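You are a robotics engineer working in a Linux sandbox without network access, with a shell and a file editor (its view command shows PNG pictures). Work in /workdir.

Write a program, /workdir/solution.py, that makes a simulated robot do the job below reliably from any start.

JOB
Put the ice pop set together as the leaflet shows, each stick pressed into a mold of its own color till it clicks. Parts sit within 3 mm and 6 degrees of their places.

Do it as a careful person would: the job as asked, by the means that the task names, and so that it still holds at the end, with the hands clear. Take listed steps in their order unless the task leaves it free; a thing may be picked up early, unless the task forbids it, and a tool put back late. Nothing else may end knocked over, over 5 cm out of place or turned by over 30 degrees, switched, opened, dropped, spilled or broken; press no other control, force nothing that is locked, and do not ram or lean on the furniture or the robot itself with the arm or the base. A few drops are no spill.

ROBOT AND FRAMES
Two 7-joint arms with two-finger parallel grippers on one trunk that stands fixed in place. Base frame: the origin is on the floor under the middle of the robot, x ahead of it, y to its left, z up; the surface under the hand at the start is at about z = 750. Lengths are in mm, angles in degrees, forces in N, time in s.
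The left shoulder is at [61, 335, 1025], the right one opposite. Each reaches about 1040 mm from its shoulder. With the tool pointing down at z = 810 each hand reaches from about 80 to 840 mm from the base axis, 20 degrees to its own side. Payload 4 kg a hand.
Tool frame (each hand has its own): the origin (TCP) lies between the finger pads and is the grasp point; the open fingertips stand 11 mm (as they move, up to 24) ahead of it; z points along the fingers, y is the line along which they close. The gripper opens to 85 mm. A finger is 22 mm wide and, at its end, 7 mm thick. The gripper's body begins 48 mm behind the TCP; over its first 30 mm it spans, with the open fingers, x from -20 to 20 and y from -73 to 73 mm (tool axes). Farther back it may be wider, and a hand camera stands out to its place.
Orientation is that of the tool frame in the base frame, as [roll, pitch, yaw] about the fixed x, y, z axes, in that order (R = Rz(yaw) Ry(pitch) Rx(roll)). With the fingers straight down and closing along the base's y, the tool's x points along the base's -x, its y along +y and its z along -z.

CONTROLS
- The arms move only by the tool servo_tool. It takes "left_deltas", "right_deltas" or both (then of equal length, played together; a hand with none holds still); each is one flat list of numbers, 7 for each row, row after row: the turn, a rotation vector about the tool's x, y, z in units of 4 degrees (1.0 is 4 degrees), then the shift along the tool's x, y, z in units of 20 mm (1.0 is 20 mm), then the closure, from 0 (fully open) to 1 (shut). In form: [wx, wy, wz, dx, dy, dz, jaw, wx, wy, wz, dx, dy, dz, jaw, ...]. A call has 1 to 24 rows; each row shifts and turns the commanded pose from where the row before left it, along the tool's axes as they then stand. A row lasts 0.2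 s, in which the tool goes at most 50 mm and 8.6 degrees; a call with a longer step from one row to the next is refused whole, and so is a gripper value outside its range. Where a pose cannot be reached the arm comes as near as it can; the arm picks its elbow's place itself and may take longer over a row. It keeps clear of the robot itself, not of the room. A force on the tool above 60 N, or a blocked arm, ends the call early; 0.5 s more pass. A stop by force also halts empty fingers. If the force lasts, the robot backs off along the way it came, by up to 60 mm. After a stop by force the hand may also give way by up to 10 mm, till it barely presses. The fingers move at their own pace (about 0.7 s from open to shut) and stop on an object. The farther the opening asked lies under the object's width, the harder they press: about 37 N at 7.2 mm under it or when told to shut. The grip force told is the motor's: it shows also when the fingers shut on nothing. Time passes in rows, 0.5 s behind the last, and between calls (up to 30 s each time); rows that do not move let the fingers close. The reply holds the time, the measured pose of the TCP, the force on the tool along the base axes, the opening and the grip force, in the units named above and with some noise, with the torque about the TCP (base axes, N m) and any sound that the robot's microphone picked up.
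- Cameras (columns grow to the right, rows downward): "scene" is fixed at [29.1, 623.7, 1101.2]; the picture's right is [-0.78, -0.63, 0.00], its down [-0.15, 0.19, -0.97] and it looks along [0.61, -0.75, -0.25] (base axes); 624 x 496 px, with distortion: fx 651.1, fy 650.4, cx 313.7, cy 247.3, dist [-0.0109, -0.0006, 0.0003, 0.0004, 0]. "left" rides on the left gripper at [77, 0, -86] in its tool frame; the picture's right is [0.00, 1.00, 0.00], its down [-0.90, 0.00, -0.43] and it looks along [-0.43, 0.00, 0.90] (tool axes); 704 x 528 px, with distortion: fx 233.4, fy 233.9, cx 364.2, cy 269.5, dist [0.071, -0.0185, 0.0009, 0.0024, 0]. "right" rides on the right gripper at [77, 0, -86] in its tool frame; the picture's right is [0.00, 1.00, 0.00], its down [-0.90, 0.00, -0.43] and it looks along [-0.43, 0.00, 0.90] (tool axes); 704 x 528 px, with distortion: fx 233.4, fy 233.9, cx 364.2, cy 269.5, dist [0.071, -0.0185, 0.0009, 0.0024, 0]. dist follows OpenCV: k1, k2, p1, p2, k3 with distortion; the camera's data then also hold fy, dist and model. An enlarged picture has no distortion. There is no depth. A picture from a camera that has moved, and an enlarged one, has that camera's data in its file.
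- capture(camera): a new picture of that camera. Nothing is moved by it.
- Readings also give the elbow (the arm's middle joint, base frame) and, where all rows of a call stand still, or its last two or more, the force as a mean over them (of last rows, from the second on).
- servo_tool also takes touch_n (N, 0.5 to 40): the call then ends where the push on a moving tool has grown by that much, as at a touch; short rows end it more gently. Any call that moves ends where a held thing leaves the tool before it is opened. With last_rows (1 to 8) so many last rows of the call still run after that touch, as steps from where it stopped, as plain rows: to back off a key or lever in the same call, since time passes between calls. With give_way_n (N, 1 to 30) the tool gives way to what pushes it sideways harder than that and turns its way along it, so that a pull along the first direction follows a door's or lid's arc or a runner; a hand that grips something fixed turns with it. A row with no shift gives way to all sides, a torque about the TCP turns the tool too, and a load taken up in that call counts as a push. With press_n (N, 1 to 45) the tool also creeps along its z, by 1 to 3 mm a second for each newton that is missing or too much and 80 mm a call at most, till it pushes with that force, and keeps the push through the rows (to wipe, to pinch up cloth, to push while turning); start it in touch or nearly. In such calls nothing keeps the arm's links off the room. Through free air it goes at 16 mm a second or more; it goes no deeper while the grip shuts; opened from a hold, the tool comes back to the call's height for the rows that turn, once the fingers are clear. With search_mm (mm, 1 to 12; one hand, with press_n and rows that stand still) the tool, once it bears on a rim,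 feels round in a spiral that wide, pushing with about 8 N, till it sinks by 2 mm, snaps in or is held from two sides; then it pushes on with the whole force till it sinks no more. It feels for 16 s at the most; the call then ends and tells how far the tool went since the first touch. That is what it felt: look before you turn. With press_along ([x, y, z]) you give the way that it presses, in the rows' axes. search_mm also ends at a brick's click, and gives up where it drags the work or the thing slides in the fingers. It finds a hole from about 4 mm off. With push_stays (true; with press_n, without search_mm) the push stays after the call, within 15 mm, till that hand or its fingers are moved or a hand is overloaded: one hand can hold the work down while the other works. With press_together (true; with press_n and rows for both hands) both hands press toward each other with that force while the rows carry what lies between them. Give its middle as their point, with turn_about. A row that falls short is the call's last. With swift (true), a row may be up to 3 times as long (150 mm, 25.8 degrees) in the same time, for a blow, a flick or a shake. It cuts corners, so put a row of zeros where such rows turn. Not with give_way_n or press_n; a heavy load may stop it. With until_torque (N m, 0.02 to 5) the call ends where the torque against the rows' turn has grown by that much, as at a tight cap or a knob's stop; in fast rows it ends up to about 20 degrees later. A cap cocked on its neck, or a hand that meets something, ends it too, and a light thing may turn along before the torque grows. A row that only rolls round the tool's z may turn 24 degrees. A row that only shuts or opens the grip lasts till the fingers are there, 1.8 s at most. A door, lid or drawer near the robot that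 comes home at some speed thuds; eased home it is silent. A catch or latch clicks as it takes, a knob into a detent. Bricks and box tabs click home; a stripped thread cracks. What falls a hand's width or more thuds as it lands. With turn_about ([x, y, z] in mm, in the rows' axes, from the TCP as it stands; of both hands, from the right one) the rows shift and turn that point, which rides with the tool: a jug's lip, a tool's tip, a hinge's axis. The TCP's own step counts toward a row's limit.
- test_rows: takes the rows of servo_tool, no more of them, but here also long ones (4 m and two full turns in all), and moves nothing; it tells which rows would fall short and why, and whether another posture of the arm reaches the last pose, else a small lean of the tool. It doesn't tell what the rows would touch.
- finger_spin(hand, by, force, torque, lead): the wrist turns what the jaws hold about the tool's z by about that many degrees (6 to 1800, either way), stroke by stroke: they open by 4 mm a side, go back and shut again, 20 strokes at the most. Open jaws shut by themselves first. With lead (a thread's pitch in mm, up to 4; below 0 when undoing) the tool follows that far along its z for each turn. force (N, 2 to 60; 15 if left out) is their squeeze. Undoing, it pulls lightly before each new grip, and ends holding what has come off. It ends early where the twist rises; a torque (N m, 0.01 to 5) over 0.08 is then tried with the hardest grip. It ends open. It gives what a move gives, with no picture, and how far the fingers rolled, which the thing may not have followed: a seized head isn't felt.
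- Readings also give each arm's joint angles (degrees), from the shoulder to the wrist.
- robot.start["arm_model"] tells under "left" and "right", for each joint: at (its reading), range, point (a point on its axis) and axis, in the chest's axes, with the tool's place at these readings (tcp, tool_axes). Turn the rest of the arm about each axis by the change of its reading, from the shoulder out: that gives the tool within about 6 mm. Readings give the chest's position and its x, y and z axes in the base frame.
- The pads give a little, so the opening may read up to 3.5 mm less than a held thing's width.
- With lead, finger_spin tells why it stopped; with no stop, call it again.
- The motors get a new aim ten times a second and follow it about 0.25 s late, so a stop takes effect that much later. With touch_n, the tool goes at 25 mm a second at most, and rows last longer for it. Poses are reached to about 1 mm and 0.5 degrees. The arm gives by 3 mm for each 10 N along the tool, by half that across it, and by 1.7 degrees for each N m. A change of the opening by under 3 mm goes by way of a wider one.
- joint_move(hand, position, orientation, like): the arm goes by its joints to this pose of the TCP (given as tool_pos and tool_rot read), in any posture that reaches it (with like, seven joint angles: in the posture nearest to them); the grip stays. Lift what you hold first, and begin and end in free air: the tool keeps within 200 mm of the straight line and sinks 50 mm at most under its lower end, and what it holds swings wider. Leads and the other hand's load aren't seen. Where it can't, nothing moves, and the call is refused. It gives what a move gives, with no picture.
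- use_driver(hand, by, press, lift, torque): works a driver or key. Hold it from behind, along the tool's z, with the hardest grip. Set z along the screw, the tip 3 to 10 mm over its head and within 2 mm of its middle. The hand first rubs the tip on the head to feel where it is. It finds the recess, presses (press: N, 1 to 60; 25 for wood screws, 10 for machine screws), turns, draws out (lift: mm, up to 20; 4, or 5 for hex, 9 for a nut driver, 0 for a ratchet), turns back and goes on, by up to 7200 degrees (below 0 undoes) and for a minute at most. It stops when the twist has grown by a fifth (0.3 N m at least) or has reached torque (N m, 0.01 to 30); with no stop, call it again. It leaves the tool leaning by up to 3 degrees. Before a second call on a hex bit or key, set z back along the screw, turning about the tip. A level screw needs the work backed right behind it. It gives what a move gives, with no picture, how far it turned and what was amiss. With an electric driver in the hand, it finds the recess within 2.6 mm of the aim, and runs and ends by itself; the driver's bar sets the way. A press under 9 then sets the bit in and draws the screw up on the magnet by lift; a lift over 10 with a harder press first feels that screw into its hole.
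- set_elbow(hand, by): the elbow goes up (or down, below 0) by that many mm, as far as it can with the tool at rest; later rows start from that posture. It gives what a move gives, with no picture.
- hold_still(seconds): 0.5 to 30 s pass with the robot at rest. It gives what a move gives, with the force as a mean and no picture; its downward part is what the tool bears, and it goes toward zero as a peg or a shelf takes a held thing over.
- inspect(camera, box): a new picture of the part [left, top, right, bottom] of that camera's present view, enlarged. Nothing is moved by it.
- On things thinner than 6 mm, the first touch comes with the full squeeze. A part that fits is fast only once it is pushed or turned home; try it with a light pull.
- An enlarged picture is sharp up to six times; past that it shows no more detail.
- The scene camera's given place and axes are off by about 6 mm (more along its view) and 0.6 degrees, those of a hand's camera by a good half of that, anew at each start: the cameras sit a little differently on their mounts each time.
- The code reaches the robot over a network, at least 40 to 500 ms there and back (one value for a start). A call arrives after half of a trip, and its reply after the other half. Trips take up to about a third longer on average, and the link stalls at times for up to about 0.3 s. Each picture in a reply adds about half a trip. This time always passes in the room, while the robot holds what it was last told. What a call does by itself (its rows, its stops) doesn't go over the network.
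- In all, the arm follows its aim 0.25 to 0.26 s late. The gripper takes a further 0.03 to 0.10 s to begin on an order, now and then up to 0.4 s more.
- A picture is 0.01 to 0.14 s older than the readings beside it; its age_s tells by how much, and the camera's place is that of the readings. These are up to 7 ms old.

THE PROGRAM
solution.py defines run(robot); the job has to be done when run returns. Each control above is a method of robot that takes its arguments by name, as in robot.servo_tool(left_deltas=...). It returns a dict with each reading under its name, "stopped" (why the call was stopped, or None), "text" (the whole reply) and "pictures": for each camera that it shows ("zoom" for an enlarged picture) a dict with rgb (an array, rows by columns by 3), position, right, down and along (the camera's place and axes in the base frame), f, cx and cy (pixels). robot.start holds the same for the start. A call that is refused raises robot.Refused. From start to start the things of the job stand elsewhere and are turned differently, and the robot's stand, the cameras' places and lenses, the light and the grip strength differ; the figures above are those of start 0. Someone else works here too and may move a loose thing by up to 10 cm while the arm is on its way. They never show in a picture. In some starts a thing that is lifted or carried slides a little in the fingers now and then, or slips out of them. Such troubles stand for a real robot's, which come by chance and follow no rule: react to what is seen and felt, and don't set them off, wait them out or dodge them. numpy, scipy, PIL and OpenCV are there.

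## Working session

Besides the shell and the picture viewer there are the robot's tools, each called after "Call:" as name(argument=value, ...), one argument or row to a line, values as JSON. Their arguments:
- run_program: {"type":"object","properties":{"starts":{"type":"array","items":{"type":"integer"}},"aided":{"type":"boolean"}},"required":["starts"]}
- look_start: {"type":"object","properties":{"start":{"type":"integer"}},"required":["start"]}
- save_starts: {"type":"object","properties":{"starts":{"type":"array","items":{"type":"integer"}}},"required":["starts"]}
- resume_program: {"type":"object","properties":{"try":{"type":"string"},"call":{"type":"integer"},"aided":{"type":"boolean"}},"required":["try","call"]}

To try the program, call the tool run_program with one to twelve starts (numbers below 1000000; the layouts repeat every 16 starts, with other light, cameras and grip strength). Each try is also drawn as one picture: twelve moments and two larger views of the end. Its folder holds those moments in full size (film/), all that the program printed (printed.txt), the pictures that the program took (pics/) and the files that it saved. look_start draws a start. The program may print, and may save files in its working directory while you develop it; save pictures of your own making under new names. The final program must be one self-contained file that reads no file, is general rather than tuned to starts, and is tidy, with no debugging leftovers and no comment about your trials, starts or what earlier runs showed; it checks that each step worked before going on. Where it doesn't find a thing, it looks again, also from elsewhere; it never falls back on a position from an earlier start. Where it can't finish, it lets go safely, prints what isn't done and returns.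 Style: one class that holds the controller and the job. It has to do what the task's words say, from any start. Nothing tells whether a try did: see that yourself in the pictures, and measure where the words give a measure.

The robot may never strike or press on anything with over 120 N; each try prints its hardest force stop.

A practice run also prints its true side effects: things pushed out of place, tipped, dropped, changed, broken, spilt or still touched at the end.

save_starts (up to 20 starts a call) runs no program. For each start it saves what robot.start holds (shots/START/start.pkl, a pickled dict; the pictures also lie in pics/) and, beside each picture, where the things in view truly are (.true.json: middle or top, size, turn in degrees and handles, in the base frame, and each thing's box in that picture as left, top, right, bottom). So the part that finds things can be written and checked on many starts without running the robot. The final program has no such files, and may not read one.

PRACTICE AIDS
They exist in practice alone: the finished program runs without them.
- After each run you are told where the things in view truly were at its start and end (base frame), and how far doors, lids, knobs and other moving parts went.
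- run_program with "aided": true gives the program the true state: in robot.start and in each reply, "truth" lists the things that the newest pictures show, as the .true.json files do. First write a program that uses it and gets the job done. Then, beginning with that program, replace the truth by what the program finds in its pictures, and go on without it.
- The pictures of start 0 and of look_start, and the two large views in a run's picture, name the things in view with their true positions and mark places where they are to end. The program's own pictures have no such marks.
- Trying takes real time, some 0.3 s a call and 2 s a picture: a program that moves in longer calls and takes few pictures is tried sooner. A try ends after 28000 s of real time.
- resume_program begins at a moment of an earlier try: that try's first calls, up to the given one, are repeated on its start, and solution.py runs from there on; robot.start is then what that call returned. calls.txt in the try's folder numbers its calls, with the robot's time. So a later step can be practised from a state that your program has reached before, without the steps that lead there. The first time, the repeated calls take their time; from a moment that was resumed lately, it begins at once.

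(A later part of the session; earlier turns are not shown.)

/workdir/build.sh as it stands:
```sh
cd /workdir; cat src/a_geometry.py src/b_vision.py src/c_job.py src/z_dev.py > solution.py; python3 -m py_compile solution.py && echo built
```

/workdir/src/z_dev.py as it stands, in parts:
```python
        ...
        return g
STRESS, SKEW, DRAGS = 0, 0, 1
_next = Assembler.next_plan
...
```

Call:
run_program(
  starts=[47,48,49,50,51,52,53,54,55,56],
  aided=true,
)

```text
start 47: the program ran to its end; ended at 1147 s after 598 calls; force stops 0; side effects: none; picture: runs/022_start47/film.png
truly, at the start (base frame, mm): blue stand leg middle [743.0, 205.0, 804.0], turned -90.0 degrees; blue stand leg middle [743.0, -145.0, 804.0], turned -90.0 degrees; white rack plate middle [748.0, 30.0, 776.0], turned -90.0 degrees; red ice pop mold middle [698.0, 297.0, 805.0], turned -19.0 degrees; yellow ice pop mold middle [724.0, 360.0, 805.0], turned -146.0 degrees; green ice pop mold middle [791.0, 282.0, 805.0], turned -30.0 degrees; green ice pop mold middle [462.0, 302.0, 793.0], turned -10.0 degrees; red ice pop mold middle [525.0, 430.0, 805.0], turned 1.0 degrees; yellow ice pop mold middle [440.0, 195.0, 763.0], turned 66.0 degrees; red ice pop stick middle [738.0, -282.0, 779.0], turned 20.0 degrees; yellow ice pop stick middle [667.0, -443.0, 767.0], turned 81.0 degrees; green ice pop stick middle [472.0, -353.0, 768.0], turned -160.0 degrees; green ice pop stick middle [372.0, -218.0, 767.0], turned -63.0 degrees; red ice pop stick middle [664.0, -286.0, 779.0], turned 16.0 degrees; yellow ice pop stick middle [505.0, -30.0, 779.0], turned 49.0 degrees; ice pop stand foot middle [588.0, 30.0, 775.0], turned -90.0 degrees
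truly, at the end (base frame, mm): blue stand leg middle [589.0, -78.0, 810.0], turned -90.0 degrees; blue stand leg middle [588.0, 138.0, 810.0], turned -90.0 degrees; white rack plate middle [589.0, 30.0, 852.0], turned -90.0 degrees; red ice pop mold middle [621.0, 94.0, 817.0], turned 91.0 degrees; yellow ice pop mold middle [621.0, 31.0, 817.0], turned 92.0 degrees; green ice pop mold middle [622.0, -34.0, 817.0], turned -88.0 degrees; green ice pop mold middle [557.0, 94.0, 817.0], turned 91.0 degrees; red ice pop mold middle [556.0, 30.0, 817.0], turned 91.0 degrees; yellow ice pop mold middle [556.0, -35.0, 817.0], turned -87.0 degrees; red ice pop stick middle [556.0, 30.0, 858.0], turned 91.0 degrees; yellow ice pop stick middle [556.0, -34.0, 858.0], turned 90.0 degrees; green ice pop stick middle [557.0, 94.0, 858.0], turned 91.0 degrees; green ice pop stick middle [621.0, -34.0, 858.0], turned 91.0 degrees; red ice pop stick middle [620.0, 94.0, 858.0], turned 90.0 degrees; yellow ice pop stick middle [621.0, 31.0, 858.0], turned 90.0 degrees
the yellow mold lay out of reach and has been shifted; looking again
the yellow mold slipped out; looking again
the red stick lay out of reach and has been shifted; looking again
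The set is put together.

start 48: the program ran to its end; ended at 919 s after 460 calls; force stops 0; side effects: none; picture: runs/022_start48/film.png
truly, at the start (base frame, mm): blue stand leg middle [693.0, 55.0, 804.0], turned -90.0 degrees; blue stand leg middle [693.0, -295.0, 804.0], turned -90.0 degrees; white rack plate middle [698.0, -120.0, 776.0], turned -90.0 degrees; red ice pop mold middle [628.0, 247.0, 805.0], turned 63.0 degrees; yellow ice pop mold middle [694.0, 100.0, 805.0], turned -161.0 degrees; green ice pop mold middle [396.0, 115.0, 763.0], turned 78.0 degrees; green ice pop mold middle [704.0, 170.0, 805.0], turned 135.0 degrees; red ice pop mold middle [530.0, 294.0, 805.0], turned -165.0 degrees; yellow ice pop mold middle [629.0, 146.0, 805.0], turned 92.0 degrees; red ice pop stick middle [525.0, -292.0, 779.0], turned -171.0 degrees; yellow ice pop stick middle [636.0, -350.0, 779.0], turned -112.0 degrees; green ice pop stick middle [421.0, -326.0, 767.0], turned -134.0 degrees; green ice pop stick middle [414.0, -91.0, 766.0], turned -56.0 degrees; red ice pop stick middle [387.0, -159.0, 766.0], turned -14.0 degrees; yellow ice pop stick middle [410.0, -464.0, 767.0], turned 2.0 degrees; ice pop stand foot middle [538.0, -120.0, 775.0], turned -90.0 degrees
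truly, at the end (base frame, mm): blue stand leg middle [539.0, -228.0, 810.0], turned 90.0 degrees; blue stand leg middle [539.0, -12.0, 810.0], turned -90.0 degrees; white rack plate middle [539.0, -120.0, 852.0], turned -90.0 degrees; red ice pop mold middle [570.0, -57.0, 817.0], turned 90.0 degrees; yellow ice pop mold middle [570.0, -120.0, 817.0], turned -90.0 degrees; green ice pop mold middle [570.0, -185.0, 817.0], turned -89.0 degrees; green ice pop mold middle [507.0, -56.0, 817.0], turned 92.0 degrees; red ice pop mold middle [507.0, -120.0, 817.0], turned -89.0 degrees; yellow ice pop mold middle [507.0, -185.0, 817.0], turned 90.0 degrees; red ice pop stick middle [570.0, -57.0, 858.0], turned 88.0 degrees; yellow ice pop stick middle [507.0, -185.0, 858.0], turned 90.0 degrees; green ice pop stick middle [570.0, -186.0, 858.0], turned 92.0 degrees; green ice pop stick middle [507.0, -56.0, 858.0], turned -89.0 degrees; red ice pop stick middle [507.0, -120.0, 858.0], turned -88.0 degrees; yellow ice pop stick middle [570.0, -120.0, 858.0], turned 90.0 degrees; tray divider middle [388.0, 641.0, 788.0], turned -90.0 degrees
The set is put together.

start 49: the program ran to its end; ended at 1057 s after 546 calls; force stops 0; side effects: none; picture: runs/022_start49/film.png
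truly, at the start (base frame, mm): blue stand leg middle [693.0, 205.0, 804.0], turned -90.0 degrees; blue stand leg middle [693.0, -145.0, 804.0], turned -90.0 degrees; white rack plate middle [698.0, 30.0, 776.0], turned -90.0 degrees; red ice pop mold middle [679.0, 275.0, 805.0], turned 92.0 degrees; yellow ice pop mold middle [645.0, 416.0, 805.0], turned -36.0 degrees; green ice pop mold middle [406.0, 318.0, 793.0], turned -17.0 degrees; green ice pop mold middle [406.0, 204.0, 793.0], turned -121.0 degrees; red ice pop mold middle [422.0, 395.0, 793.0], turned 160.0 degrees; yellow ice pop mold middle [573.0, 415.0, 805.0], turned 164.0 degrees; red ice pop stick middle [547.0, -373.0, 779.0], turned 164.0 degrees; yellow ice pop stick middle [650.0, -290.0, 779.0], turned 167.0 degrees; green ice pop stick middle [503.0, -197.0, 812.0], turned 91.0 degrees; green ice pop stick middle [423.0, -72.0, 766.0], turned -68.0 degrees; red ice pop stick middle [444.0, -295.0, 776.0], turned 82.0 degrees; yellow ice pop stick middle [690.0, -228.0, 779.0], turned 22.0 degrees; ice pop stand foot middle [538.0, 30.0, 775.0], turned -90.0 degrees
truly, at the end (base frame, mm): blue stand leg middle [538.0, -78.0, 810.0], turned -90.0 degrees; blue stand leg middle [539.0, 138.0, 810.0], turned -90.0 degrees; white rack plate middle [539.0, 30.0, 852.0], turned -90.0 degrees; red ice pop mold middle [506.0, 29.0, 817.0], turned -89.0 degrees; yellow ice pop mold middle [570.0, 30.0, 817.0], turned -91.0 degrees; green ice pop mold middle [507.0, 94.0, 817.0], turned -89.0 degrees; green ice pop mold middle [572.0, -34.0, 817.0], turned -89.0 degrees; red ice pop mold middle [571.0, 94.0, 817.0], turned 90.0 degrees; yellow ice pop mold middle [507.0, -35.0, 817.0],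 turned -89.0 degrees; red ice pop stick middle [506.0, 29.0, 858.0], turned 90.0 degrees; yellow ice pop stick middle [506.0, -35.0, 858.0], turned 90.0 degrees; green ice pop stick middle [571.0, -35.0, 858.0], turned 90.0 degrees; green ice pop stick middle [507.0, 94.0, 858.0], turned -89.0 degrees; red ice pop stick middle [570.0, 94.0, 858.0], turned 90.0 degrees; yellow ice pop stick middle [570.0, 31.0, 858.0], turned 90.0 degrees
the blue leg slipped out; looking again
the blue leg slipped out; looking again
the red stick lay out of reach and has been shifted; looking again
The set is put together.

start 50: the program ran to its end; ended at 879 s after 453 calls; force stops 0; side effects: none; picture: runs/022_start50/film.png
truly, at the start (base frame, mm): blue stand leg middle [743.0, 205.0, 804.0], turned -90.0 degrees; blue stand leg middle [743.0, -145.0, 804.0], turned -90.0 degrees; white rack plate middle [748.0, 30.0, 776.0], turned -90.0 degrees; red ice pop mold middle [679.0, 432.0, 805.0], turned 80.0 degrees; yellow ice pop mold middle [788.0, 281.0, 805.0], turned -91.0 degrees; green ice pop mold middle [710.0, 287.0, 805.0], turned 164.0 degrees; green ice pop mold middle [460.0, 363.0, 793.0], turned -131.0 degrees; red ice pop mold middle [519.0, 446.0, 805.0], turned -94.0 degrees; yellow ice pop mold middle [463.0, 178.0, 793.0], turned -112.0 degrees; red ice pop stick middle [511.0, -327.0, 779.0], turned 170.0 degrees; yellow ice pop stick middle [631.0, -366.0, 779.0], turned -58.0 degrees; green ice pop stick middle [593.0, -340.0, 779.0], turned -11.0 degrees; green ice pop stick middle [752.0, -191.0, 779.0], turned 108.0 degrees; red ice pop stick middle [709.0, -304.0, 779.0], turned -45.0 degrees; yellow ice pop stick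 middle [660.0, -299.0, 778.0], turned -146.0 degrees; ice pop stand foot middle [588.0, 30.0, 775.0], turned -90.0 degrees
truly, at the end (base frame, mm): blue stand leg middle [588.0, -78.0, 810.0], turned -90.0 degrees; blue stand leg middle [588.0, 138.0, 810.0], turned -90.0 degrees; white rack plate middle [589.0, 30.0, 852.0], turned -90.0 degrees; red ice pop mold middle [558.0, 31.0, 817.0], turned 91.0 degrees; yellow ice pop mold middle [557.0, -34.0, 817.0], turned -90.0 degrees; green ice pop mold middle [621.0, -33.0, 817.0], turned 91.0 degrees; green ice pop mold middle [558.0, 95.0, 817.0], turned 91.0 degrees; red ice pop mold middle [621.0, 94.0, 817.0], turned 91.0 degrees; yellow ice pop mold middle [621.0, 29.0, 817.0], turned -89.0 degrees; red ice pop stick middle [558.0, 31.0, 858.0], turned 91.0 degrees; yellow ice pop stick middle [557.0, -34.0, 858.0], turned -88.0 degrees; green ice pop stick middle [558.0, 95.0, 858.0], turned 89.0 degrees; green ice pop stick middle [621.0, -34.0, 858.0], turned 89.0 degrees; red ice pop stick middle [621.0, 95.0, 858.0], turned 90.0 degrees; yellow ice pop stick middle [621.0, 29.0, 858.0], turned -91.0 degrees
The set is put together.

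start 51: the program ran to its end; ended at 928 s after 456 calls; force stops 0; side effects: none; picture: runs/022_start51/film.png
truly, at the start (base frame, mm): blue stand leg middle [743.0, 205.0, 804.0], turned -90.0 degrees; blue stand leg middle [743.0, -145.0, 804.0], turned -90.0 degrees; white rack plate middle [748.0, 30.0, 776.0], turned -90.0 degrees; red ice pop mold middle [712.0, 369.0, 805.0], turned 137.0 degrees; yellow ice pop mold middle [513.0, 443.0, 805.0], turned 12.0 degrees; green ice pop mold middle [462.0, 56.0, 793.0], turned 16.0 degrees; green ice pop mold middle [496.0, 352.0, 805.0], turned -99.0 degrees; red ice pop mold middle [701.0, 288.0, 805.0], turned 17.0 degrees; yellow ice pop mold middle [468.0, 171.0, 793.0], turned -57.0 degrees; red ice pop stick middle [698.0, -199.0, 779.0], turned -152.0 degrees; yellow ice pop stick middle [672.0, -385.0, 779.0], turned -44.0 degrees; green ice pop stick middle [548.0, -354.0, 779.0], turned -130.0 degrees; green ice pop stick middle [671.0, -275.0, 779.0], turned -169.0 degrees; red ice pop stick middle [423.0, -202.0, 767.0], turned 157.0 degrees; yellow ice pop stick middle [467.0, -234.0, 767.0], turned -3.0 degrees; ice pop stand foot middle [588.0, 30.0, 775.0], turned -90.0 degrees
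truly, at the end (base frame, mm): blue stand leg middle [588.0, -78.0, 810.0], turned -90.0 degrees; blue stand leg middle [588.0, 138.0, 810.0], turned -90.0 degrees; white rack plate middle [589.0, 30.0, 852.0], turned -90.0 degrees; red ice pop mold middle [621.0, 94.0, 817.0], turned 87.0 degrees; yellow ice pop mold middle [621.0, 31.0, 817.0], turned 90.0 degrees; green ice pop mold middle [621.0, -34.0, 817.0], turned 92.0 degrees; green ice pop mold middle [558.0, 95.0, 817.0], turned 90.0 degrees; red ice pop mold middle [557.0, 31.0, 817.0], turned -89.0 degrees; yellow ice pop mold middle [557.0, -35.0, 817.0], turned -89.0 degrees; red ice pop stick middle [557.0, 30.0, 858.0], turned 90.0 degrees; yellow ice pop stick middle [621.0, 31.0, 858.0], turned 90.0 degrees; green ice pop stick middle [621.0, -34.0, 858.0], turned 90.0 degrees; green ice pop stick middle [558.0, 96.0, 858.0], turned 91.0 degrees; red ice pop stick middle [621.0, 94.0, 858.0], turned 93.0 degrees; yellow ice pop stick middle [557.0, -34.0, 858.0], turned 90.0 degrees
The set is put together.

start 52: the program ran to its end; ended at 1119 s after 560 calls; force stops 0; side effects: none; picture: runs/022_start52/film.png
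truly, at the start (base frame, mm): blue stand leg middle [743.0, 105.0, 804.0], turned -90.0 degrees; blue stand leg middle [743.0, -245.0, 804.0], turned -90.0 degrees; white rack plate middle [748.0, -70.0, 776.0], turned -90.0 degrees; red ice pop mold middle [540.0, 439.0, 763.0], turned 138.0 degrees; yellow ice pop mold middle [675.0, 304.0, 805.0], turned 12.0 degrees; green ice pop mold middle [496.0, 273.0, 805.0], turned 55.0 degrees; green ice pop mold middle [498.0, 161.0, 805.0], turned 176.0 degrees; red ice pop mold middle [481.0, -18.0, 793.0], turned 110.0 degrees; yellow ice pop mold middle [473.0, 74.0, 793.0], turned 88.0 degrees; red ice pop stick middle [475.0, -247.0, 770.0], turned 178.0 degrees; yellow ice pop stick middle [510.0, -176.0, 777.0], turned 93.0 degrees; green ice pop stick middle [778.0, -351.0, 779.0], turned -113.0 degrees; green ice pop stick middle [709.0, -336.0, 779.0], turned -154.0 degrees; red ice pop stick middle [627.0, -209.0, 780.0], turned -72.0 degrees; yellow ice pop stick middle [711.0, -456.0, 779.0], turned 113.0 degrees; ice pop stand foot middle [588.0, -70.0, 775.0], turned -90.0 degrees
truly, at the end (base frame, mm): blue stand leg middle [589.0, -178.0, 810.0], turned -90.0 degrees; blue stand leg middle [588.0, 38.0, 810.0], turned -90.0 degrees; white rack plate middle [589.0, -69.0, 852.0], turned -90.0 degrees; red ice pop mold middle [620.0, -5.0, 817.0], turned -90.0 degrees; yellow ice pop mold middle [556.0, -133.0, 817.0], turned -90.0 degrees; green ice pop mold middle [620.0, -133.0, 817.0], turned 90.0 degrees; green ice pop mold middle [556.0, -5.0, 817.0], turned -91.0 degrees; red ice pop mold middle [556.0, -70.0, 817.0], turned 90.0 degrees; yellow ice pop mold middle [621.0, -69.0, 817.0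], turned 90.0 degrees; red ice pop stick middle [556.0, -70.0, 858.0], turned 91.0 degrees; yellow ice pop stick middle [620.0, -69.0, 858.0], turned 90.0 degrees; green ice pop stick middle [556.0, -5.0, 858.0], turned 91.0 degrees; green ice pop stick middle [620.0, -132.0, 858.0], turned 89.0 degrees; red ice pop stick middle [620.0, -4.0, 858.0], turned -90.0 degrees; yellow ice pop stick middle [556.0, -132.0, 858.0], turned 91.0 degrees; tray divider middle [438.0, 691.0, 788.0], turned -90.0 degrees
the green stick slipped out; looking again
The set is put together.

start 53: the program ran to its end; ended at 994 s after 520 calls; force stops 0; side effects: none; picture: runs/022_start53/film.png
truly, at the start (base frame, mm): blue stand leg middle [693.0, 255.0, 804.0], turned -90.0 degrees; blue stand leg middle [693.0, -95.0, 804.0], turned -90.0 degrees; white rack plate middle [698.0, 80.0, 776.0], turned -90.0 degrees; red ice pop mold middle [616.0, 255.0, 805.0], turned -96.0 degrees; yellow ice pop mold middle [455.0, 323.0, 805.0], turned -81.0 degrees; green ice pop mold middle [626.0, 473.0, 805.0], turned -105.0 degrees; green ice pop mold middle [497.0, 495.0, 805.0], turned 53.0 degrees; red ice pop mold middle [386.0, 253.0, 763.0], turned -104.0 degrees; yellow ice pop mold middle [703.0, 326.0, 805.0], turned 162.0 degrees; red ice pop stick middle [671.0, -235.0, 779.0], turned -148.0 degrees; yellow ice pop stick middle [373.0, 74.0, 767.0], turned 156.0 degrees; green ice pop stick middle [656.0, -293.0, 779.0], turned -97.0 degrees; green ice pop stick middle [448.0, -312.0, 779.0], turned 143.0 degrees; red ice pop stick middle [624.0, -152.0, 779.0], turned 175.0 degrees; yellow ice pop stick middle [263.0, -72.0, 767.0], turned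 -92.0 degrees; ice pop stand foot middle [538.0, 80.0, 775.0], turned -90.0 degrees
truly, at the end (base frame, mm): blue stand leg middle [538.0, -28.0, 810.0], turned -90.0 degrees; blue stand leg middle [538.0, 188.0, 810.0], turned -90.0 degrees; white rack plate middle [539.0, 80.0, 852.0], turned -90.0 degrees; red ice pop mold middle [506.0, 80.0, 817.0], turned -90.0 degrees; yellow ice pop mold middle [571.0, 81.0, 817.0], turned -90.0 degrees; green ice pop mold middle [571.0, 15.0, 817.0], turned 92.0 degrees; green ice pop mold middle [507.0, 143.0, 817.0], turned -90.0 degrees; red ice pop mold middle [570.0, 144.0, 817.0], turned 90.0 degrees; yellow ice pop mold middle [507.0, 15.0, 817.0], turned 89.0 degrees; red ice pop stick middle [506.0, 81.0, 858.0], turned 90.0 degrees; yellow ice pop stick middle [507.0, 14.0, 858.0], turned 90.0 degrees; green ice pop stick middle [507.0, 143.0, 858.0], turned -89.0 degrees; green ice pop stick middle [570.0, 15.0, 858.0], turned 89.0 degrees; red ice pop stick middle [570.0, 143.0, 858.0], turned 90.0 degrees; yellow ice pop stick middle [571.0, 80.0, 858.0], turned -90.0 degrees
the red stick slipped out; looking again
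The set is put together.

start 54: the program ran to its end; ended at 941 s after 485 calls; force stops 0; side effects: none; picture: runs/022_start54/film.png
truly, at the start (base frame, mm): blue stand leg middle [743.0, 105.0, 804.0], turned -90.0 degrees; blue stand leg middle [743.0, -245.0, 804.0], turned -90.0 degrees; white rack plate middle [748.0, -70.0, 776.0], turned -90.0 degrees; red ice pop mold middle [678.0, 288.0, 805.0], turned 59.0 degrees; yellow ice pop mold middle [460.0, 180.0, 793.0], turned -102.0 degrees; green ice pop mold middle [715.0, 184.0, 805.0], turned 144.0 degrees; green ice pop mold middle [597.0, 344.0, 805.0], turned -31.0 degrees; red ice pop mold middle [804.0, 189.0, 805.0], turned 133.0 degrees; yellow ice pop mold middle [511.0, 97.0, 805.0], turned -125.0 degrees; red ice pop stick middle [547.0, -458.0, 779.0], turned 67.0 degrees; yellow ice pop stick middle [455.0, -100.0, 767.0], turned -39.0 degrees; green ice pop stick middle [740.0, -396.0, 779.0], turned 124.0 degrees; green ice pop stick middle [387.0, -358.0, 767.0], turned 94.0 degrees; red ice pop stick middle [513.0, -302.0, 779.0], turned -95.0 degrees; yellow ice pop stick middle [735.0, -288.0, 779.0], turned -127.0 degrees; ice pop stand foot middle [588.0, -70.0, 775.0], turned -90.0 degrees
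truly, at the end (base frame, mm): blue stand leg middle [589.0, -178.0, 810.0], turned -90.0 degrees; blue stand leg middle [588.0, 38.0, 810.0], turned -90.0 degrees; white rack plate middle [589.0, -70.0, 852.0], turned -90.0 degrees; red ice pop mold middle [556.0, -71.0, 817.0], turned 90.0 degrees; yellow ice pop mold middle [557.0, -134.0, 817.0], turned -89.0 degrees; green ice pop mold middle [621.0, -135.0, 817.0], turned 91.0 degrees; green ice pop mold middle [558.0, -6.0, 817.0], turned -88.0 degrees; red ice pop mold middle [620.0, -6.0, 817.0], turned 90.0 degrees; yellow ice pop mold middle [622.0, -71.0, 817.0], turned 90.0 degrees; red ice pop stick middle [556.0, -70.0, 858.0], turned 93.0 degrees; yellow ice pop stick middle [621.0, -71.0, 858.0], turned -90.0 degrees; green ice pop stick middle [558.0, -6.0, 858.0], turned 90.0 degrees; green ice pop stick middle [621.0, -136.0, 858.0], turned -90.0 degrees; red ice pop stick middle [620.0, -7.0, 858.0], turned 89.0 degrees; yellow ice pop stick middle [557.0, -133.0, 858.0], turned 91.0 degrees; tray divider middle [438.0, 691.0, 788.0], turned -90.0 degrees
The set is put together.

start 55: the program ran to its end; ended at 1049 s after 577 calls; force stops 0; side effects: none; picture: runs/022_start55/film.png
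truly, at the start (base frame, mm): blue stand leg middle [693.0, 205.0, 804.0], turned -90.0 degrees; blue stand leg middle [693.0, -145.0, 804.0], turned -90.0 degrees; white rack plate middle [698.0, 30.0, 776.0], turned -90.0 degrees; red ice pop mold middle [686.0, 347.0, 805.0], turned -2.0 degrees; yellow ice pop mold middle [417.0, 354.0, 793.0], turned -16.0 degrees; green ice pop mold middle [378.0, 168.0, 763.0], turned 91.0 degrees; green ice pop mold middle [547.0, 438.0, 805.0], turned 102.0 degrees; red ice pop mold middle [697.0, 286.0, 805.0], turned -43.0 degrees; yellow ice pop mold middle [624.0, 435.0, 805.0], turned 162.0 degrees; red ice pop stick middle [390.0, -257.0, 767.0], turned 164.0 degrees; yellow ice pop stick middle [557.0, -408.0, 770.0], turned 88.0 degrees; green ice pop stick middle [689.0, -330.0, 779.0], turned 76.0 degrees; green ice pop stick middle [576.0, -132.0, 779.0], turned 115.0 degrees; red ice pop stick middle [459.0, -256.0, 779.0], turned -141.0 degrees; yellow ice pop stick middle [685.0, -208.0, 779.0], turned -126.0 degrees; ice pop stand foot middle [538.0, 30.0, 775.0], turned -90.0 degrees
truly, at the end (base frame, mm): blue stand leg middle [539.0, -78.0, 810.0], turned -90.0 degrees; blue stand leg middle [539.0, 138.0, 810.0], turned -90.0 degrees; white rack plate middle [539.0, 30.0, 852.0], turned -90.0 degrees; red ice pop mold middle [572.0, 95.0, 817.0], turned 89.0 degrees; yellow ice pop mold middle [508.0, -35.0, 817.0], turned -92.0 degrees; green ice pop mold middle [571.0, -35.0, 817.0], turned -90.0 degrees; green ice pop mold middle [506.0, 94.0, 817.0], turned -90.0 degrees; red ice pop mold middle [507.0, 30.0, 817.0], turned -89.0 degrees; yellow ice pop mold middle [571.0, 29.0, 817.0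], turned 90.0 degrees; red ice pop stick middle [571.0, 95.0, 858.0], turned 90.0 degrees; yellow ice pop stick middle [508.0, -34.0, 858.0], turned 88.0 degrees; green ice pop stick middle [506.0, 94.0, 858.0], turned 90.0 degrees; green ice pop stick middle [571.0, -35.0, 858.0], turned 91.0 degrees; red ice pop stick middle [507.0, 30.0, 858.0], turned -90.0 degrees; yellow ice pop stick middle [571.0, 29.0, 858.0], turned 90.0 degrees
the green mold lay out of reach and has been shifted; looking again
the red stick lay out of reach and has been shifted; looking again
The set is put together.

start 56: the program ran to its end; ended at 1512 s after 660 calls; force stops 0; side effects: none; picture: runs/022_start56/film.png
truly, at the start (base frame, mm): blue stand leg middle [693.0, 255.0, 804.0], turned -90.0 degrees; blue stand leg middle [693.0, -95.0, 804.0], turned -90.0 degrees; white rack plate middle [698.0, 80.0, 776.0], turned -90.0 degrees; red ice pop mold middle [647.0, 312.0, 805.0], turned -75.0 degrees; yellow ice pop mold middle [477.0, 545.0, 763.0], turned 174.0 degrees; green ice pop mold middle [430.0, 226.0, 793.0], turned 95.0 degrees; green ice pop mold middle [638.0, 384.0, 805.0], turned -45.0 degrees; red ice pop mold middle [421.0, 154.0, 793.0], turned -126.0 degrees; yellow ice pop mold middle [738.0, 334.0, 805.0], turned -6.0 degrees; red ice pop stick middle [660.0, -184.0, 779.0], turned 39.0 degrees; yellow ice pop stick middle [538.0, -213.0, 779.0], turned 12.0 degrees; green ice pop stick middle [457.0, -215.0, 779.0], turned 29.0 degrees; green ice pop stick middle [515.0, -305.0, 779.0], turned 84.0 degrees; red ice pop stick middle [576.0, -344.0, 779.0], turned 0.0 degrees; yellow ice pop stick middle [340.0,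 -156.0, 767.0], turned -64.0 degrees; ice pop stand foot middle [538.0, 80.0, 775.0], turned -90.0 degrees
truly, at the end (base frame, mm): blue stand leg middle [539.0, -28.0, 810.0], turned -90.0 degrees; blue stand leg middle [538.0, 188.0, 810.0], turned -90.0 degrees; white rack plate middle [539.0, 80.0, 852.0], turned -90.0 degrees; red ice pop mold middle [571.0, 144.0, 817.0], turned 91.0 degrees; yellow ice pop mold middle [507.0, 16.0, 817.0], turned 90.0 degrees; green ice pop mold middle [571.0, 15.0, 817.0], turned -89.0 degrees; green ice pop mold middle [506.0, 145.0, 817.0], turned 90.0 degrees; red ice pop mold middle [507.0, 81.0, 817.0], turned 89.0 degrees; yellow ice pop mold middle [571.0, 80.0, 817.0], turned -90.0 degrees; red ice pop stick middle [507.0, 80.0, 858.0], turned 90.0 degrees; yellow ice pop stick middle [507.0, 15.0, 858.0], turned 90.0 degrees; green ice pop stick middle [506.0, 145.0, 858.0], turned 90.0 degrees; green ice pop stick middle [571.0, 16.0, 858.0], turned 90.0 degrees; red ice pop stick middle [571.0, 145.0, 858.0], turned 89.0 degrees; yellow ice pop stick middle [571.0, 79.0, 858.0], turned 90.0 degrees
the yellow mold lay out of reach and has been shifted; looking again
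the red stick lay out of reach and has been shifted; looking again
the yellow stick slipped out; looking again
the yellow stick slipped out; looking again
The set is put together.
```

```bash
cd /workdir; for s in 47 49 55 56; do echo == $s; grep -E 'DRAG|dragged' runs/022_start$s/log.txt | tr -d '\n' | sed 's/\([0-9]* #\)/\n\1/g' | grep -v 'FORCED' | cut -c1-200; echo; done; grep -c 'early touch' runs/022*/log.txt | tr '\n' ' '; grep -h END runs/022*/log.txt | tr '\n' ';'
```

```text
== 47

230 #43 DRAG yellow mold [440.3 194.8 763.1] left 70.0 [  6.  -75.4   0. ] -3.43 [[  0.    0.   -1. ]
248 #44 dragged 37.3 [460.8 109.8 780.8]
317 #56 DRAG RESULT yellow mold wanted [  6.  -75.4   0. ] got [  1.9 -89.7  -0.1] turned [ -0.3  24.9 -17.1]
594 #99 DRAG red stick [ 738.4 -282.4  778.3] right 70.0 [-5.7 74.7  0. ] -4.36 [[   0.    -0.1   -1. ]
625 #100 dragged 52.9 [ 737.4 -211.6  794.4]
691 #112 DRAG RESULT red stick wanted [-5.7 74.7  0. ] got [-2.1 75.3  0.2] turned [   4.7    0.  -179.2]

== 49

613 #100 DRAG red stick [ 444.2 -294.9  776.3] right 70.0 [-43.   59.7   0. ] -3.9 [[  -0.    -0.    -1. ]
639 #101 dragged 50.6 [ 403.8 -235.4  791.4]
704 #113 DRAG RESULT red stick wanted [-43.   59.7   0. ] got [-37.3  62.  -10.3] turned [ -6.8 -30.6 169.4]

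== 55

239 #43 DRAG green mold [378.4 167.9 763. ] left 70.0 [-55.8 -54.1   0. ] -2.92 [[ -0.3  -0.1  -1. ]
268 #44 dragged 44.1 [307.4 114.8 783.1]
324 #56 DRAG RESULT green mold wanted [-55.8 -54.1   0. ] got [-59.1 -53.9   0.3] turned [  16.3   -2.6 -178.6]
536 #86 DRAG red stick [ 390.5 -257.4  767.3] right 70.0 [-34.6  71.3   0. ] -4.31 [[  -0.1   -0.1   -1. ]
555 #87 dragged 39.2 [ 393.5 -240.9  789.3]
618 #99 DRAG RESULT red stick wanted [-34.6  71.3   0. ] got [0.5 9.4 0.1] turned [ 0.1  9.3 -2.3]

== 56

254 #40 DRAG yellow mold [476.1 544.4 763. ] left 70.0 [-63.5  42.8   0. ] -3.52 [[ -0.   -0.   -1. ]
283 #41 dragged 37.7 [412.5 577.6 783.1]
345 #53 DRAG RESULT yellow mold wanted [-63.5  42.8   0. ] got [-64.6  43.   -0.7] turned [-0.4  2.  -6.3]
681 #91 DRAG red stick [ 659.6 -184.   779.5] right 70.0 [-29.8 -70.2   0. ] -4.56 [[  -0.    -0.    -1. ]
719 #92 dragged 22.5 [ 656.6 -282.2  793.4]
784 #104 DRAG RESULT red stick wanted [-29.8 -70.2   0. ] got [-38.  -75.1  -0.3] turned [  0.4 -16.7  -4.2]

runs/022_start47/log.txt:0 runs/022_start48/log.txt:0 runs/022_start49/log.txt:0 runs/022_start50/log.txt:0 runs/022_start51/log.txt:0 runs/022_start52/log.txt:0 runs/022_start53/log.txt:0 runs/022_start54/log.txt:0 runs/022_start55/log.txt:0 runs/022_start56/log.txt:0 1147 #163 END wall 1715 cpu 70 MB 320;918 #122 END wall 1455 cpu 45 MB 256;1057 #158 END wall 1636 cpu 61 MB 405;879 #121 END wall 1405 cpu 47 MB 264;928 #122 END wall 1485 cpu 43 MB 264;1119 #142 END wall 1730 cpu 56 MB 271;994 #138 END wall 1602 cpu 50 MB 265;941 #124 END wall 1519 cpu 47 MB 292;1049 #153 END wall 1657 cpu 59 MB 319;1512 #181 END wall 2143 cpu 74 MB 317;
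```

```bash
cd /workdir && rm -rf src_v5 && cp -r src src_v5 && sed -i 's/^STRESS, SKEW, DRAGS = 0, 0, 1/STRESS, SKEW, DRAGS = 1, 0, 0/' src/z_dev.py && sh build.sh && python3 -m py_compile solution.py; rm -f runs/022*/shots.bin
```

```text
built
```

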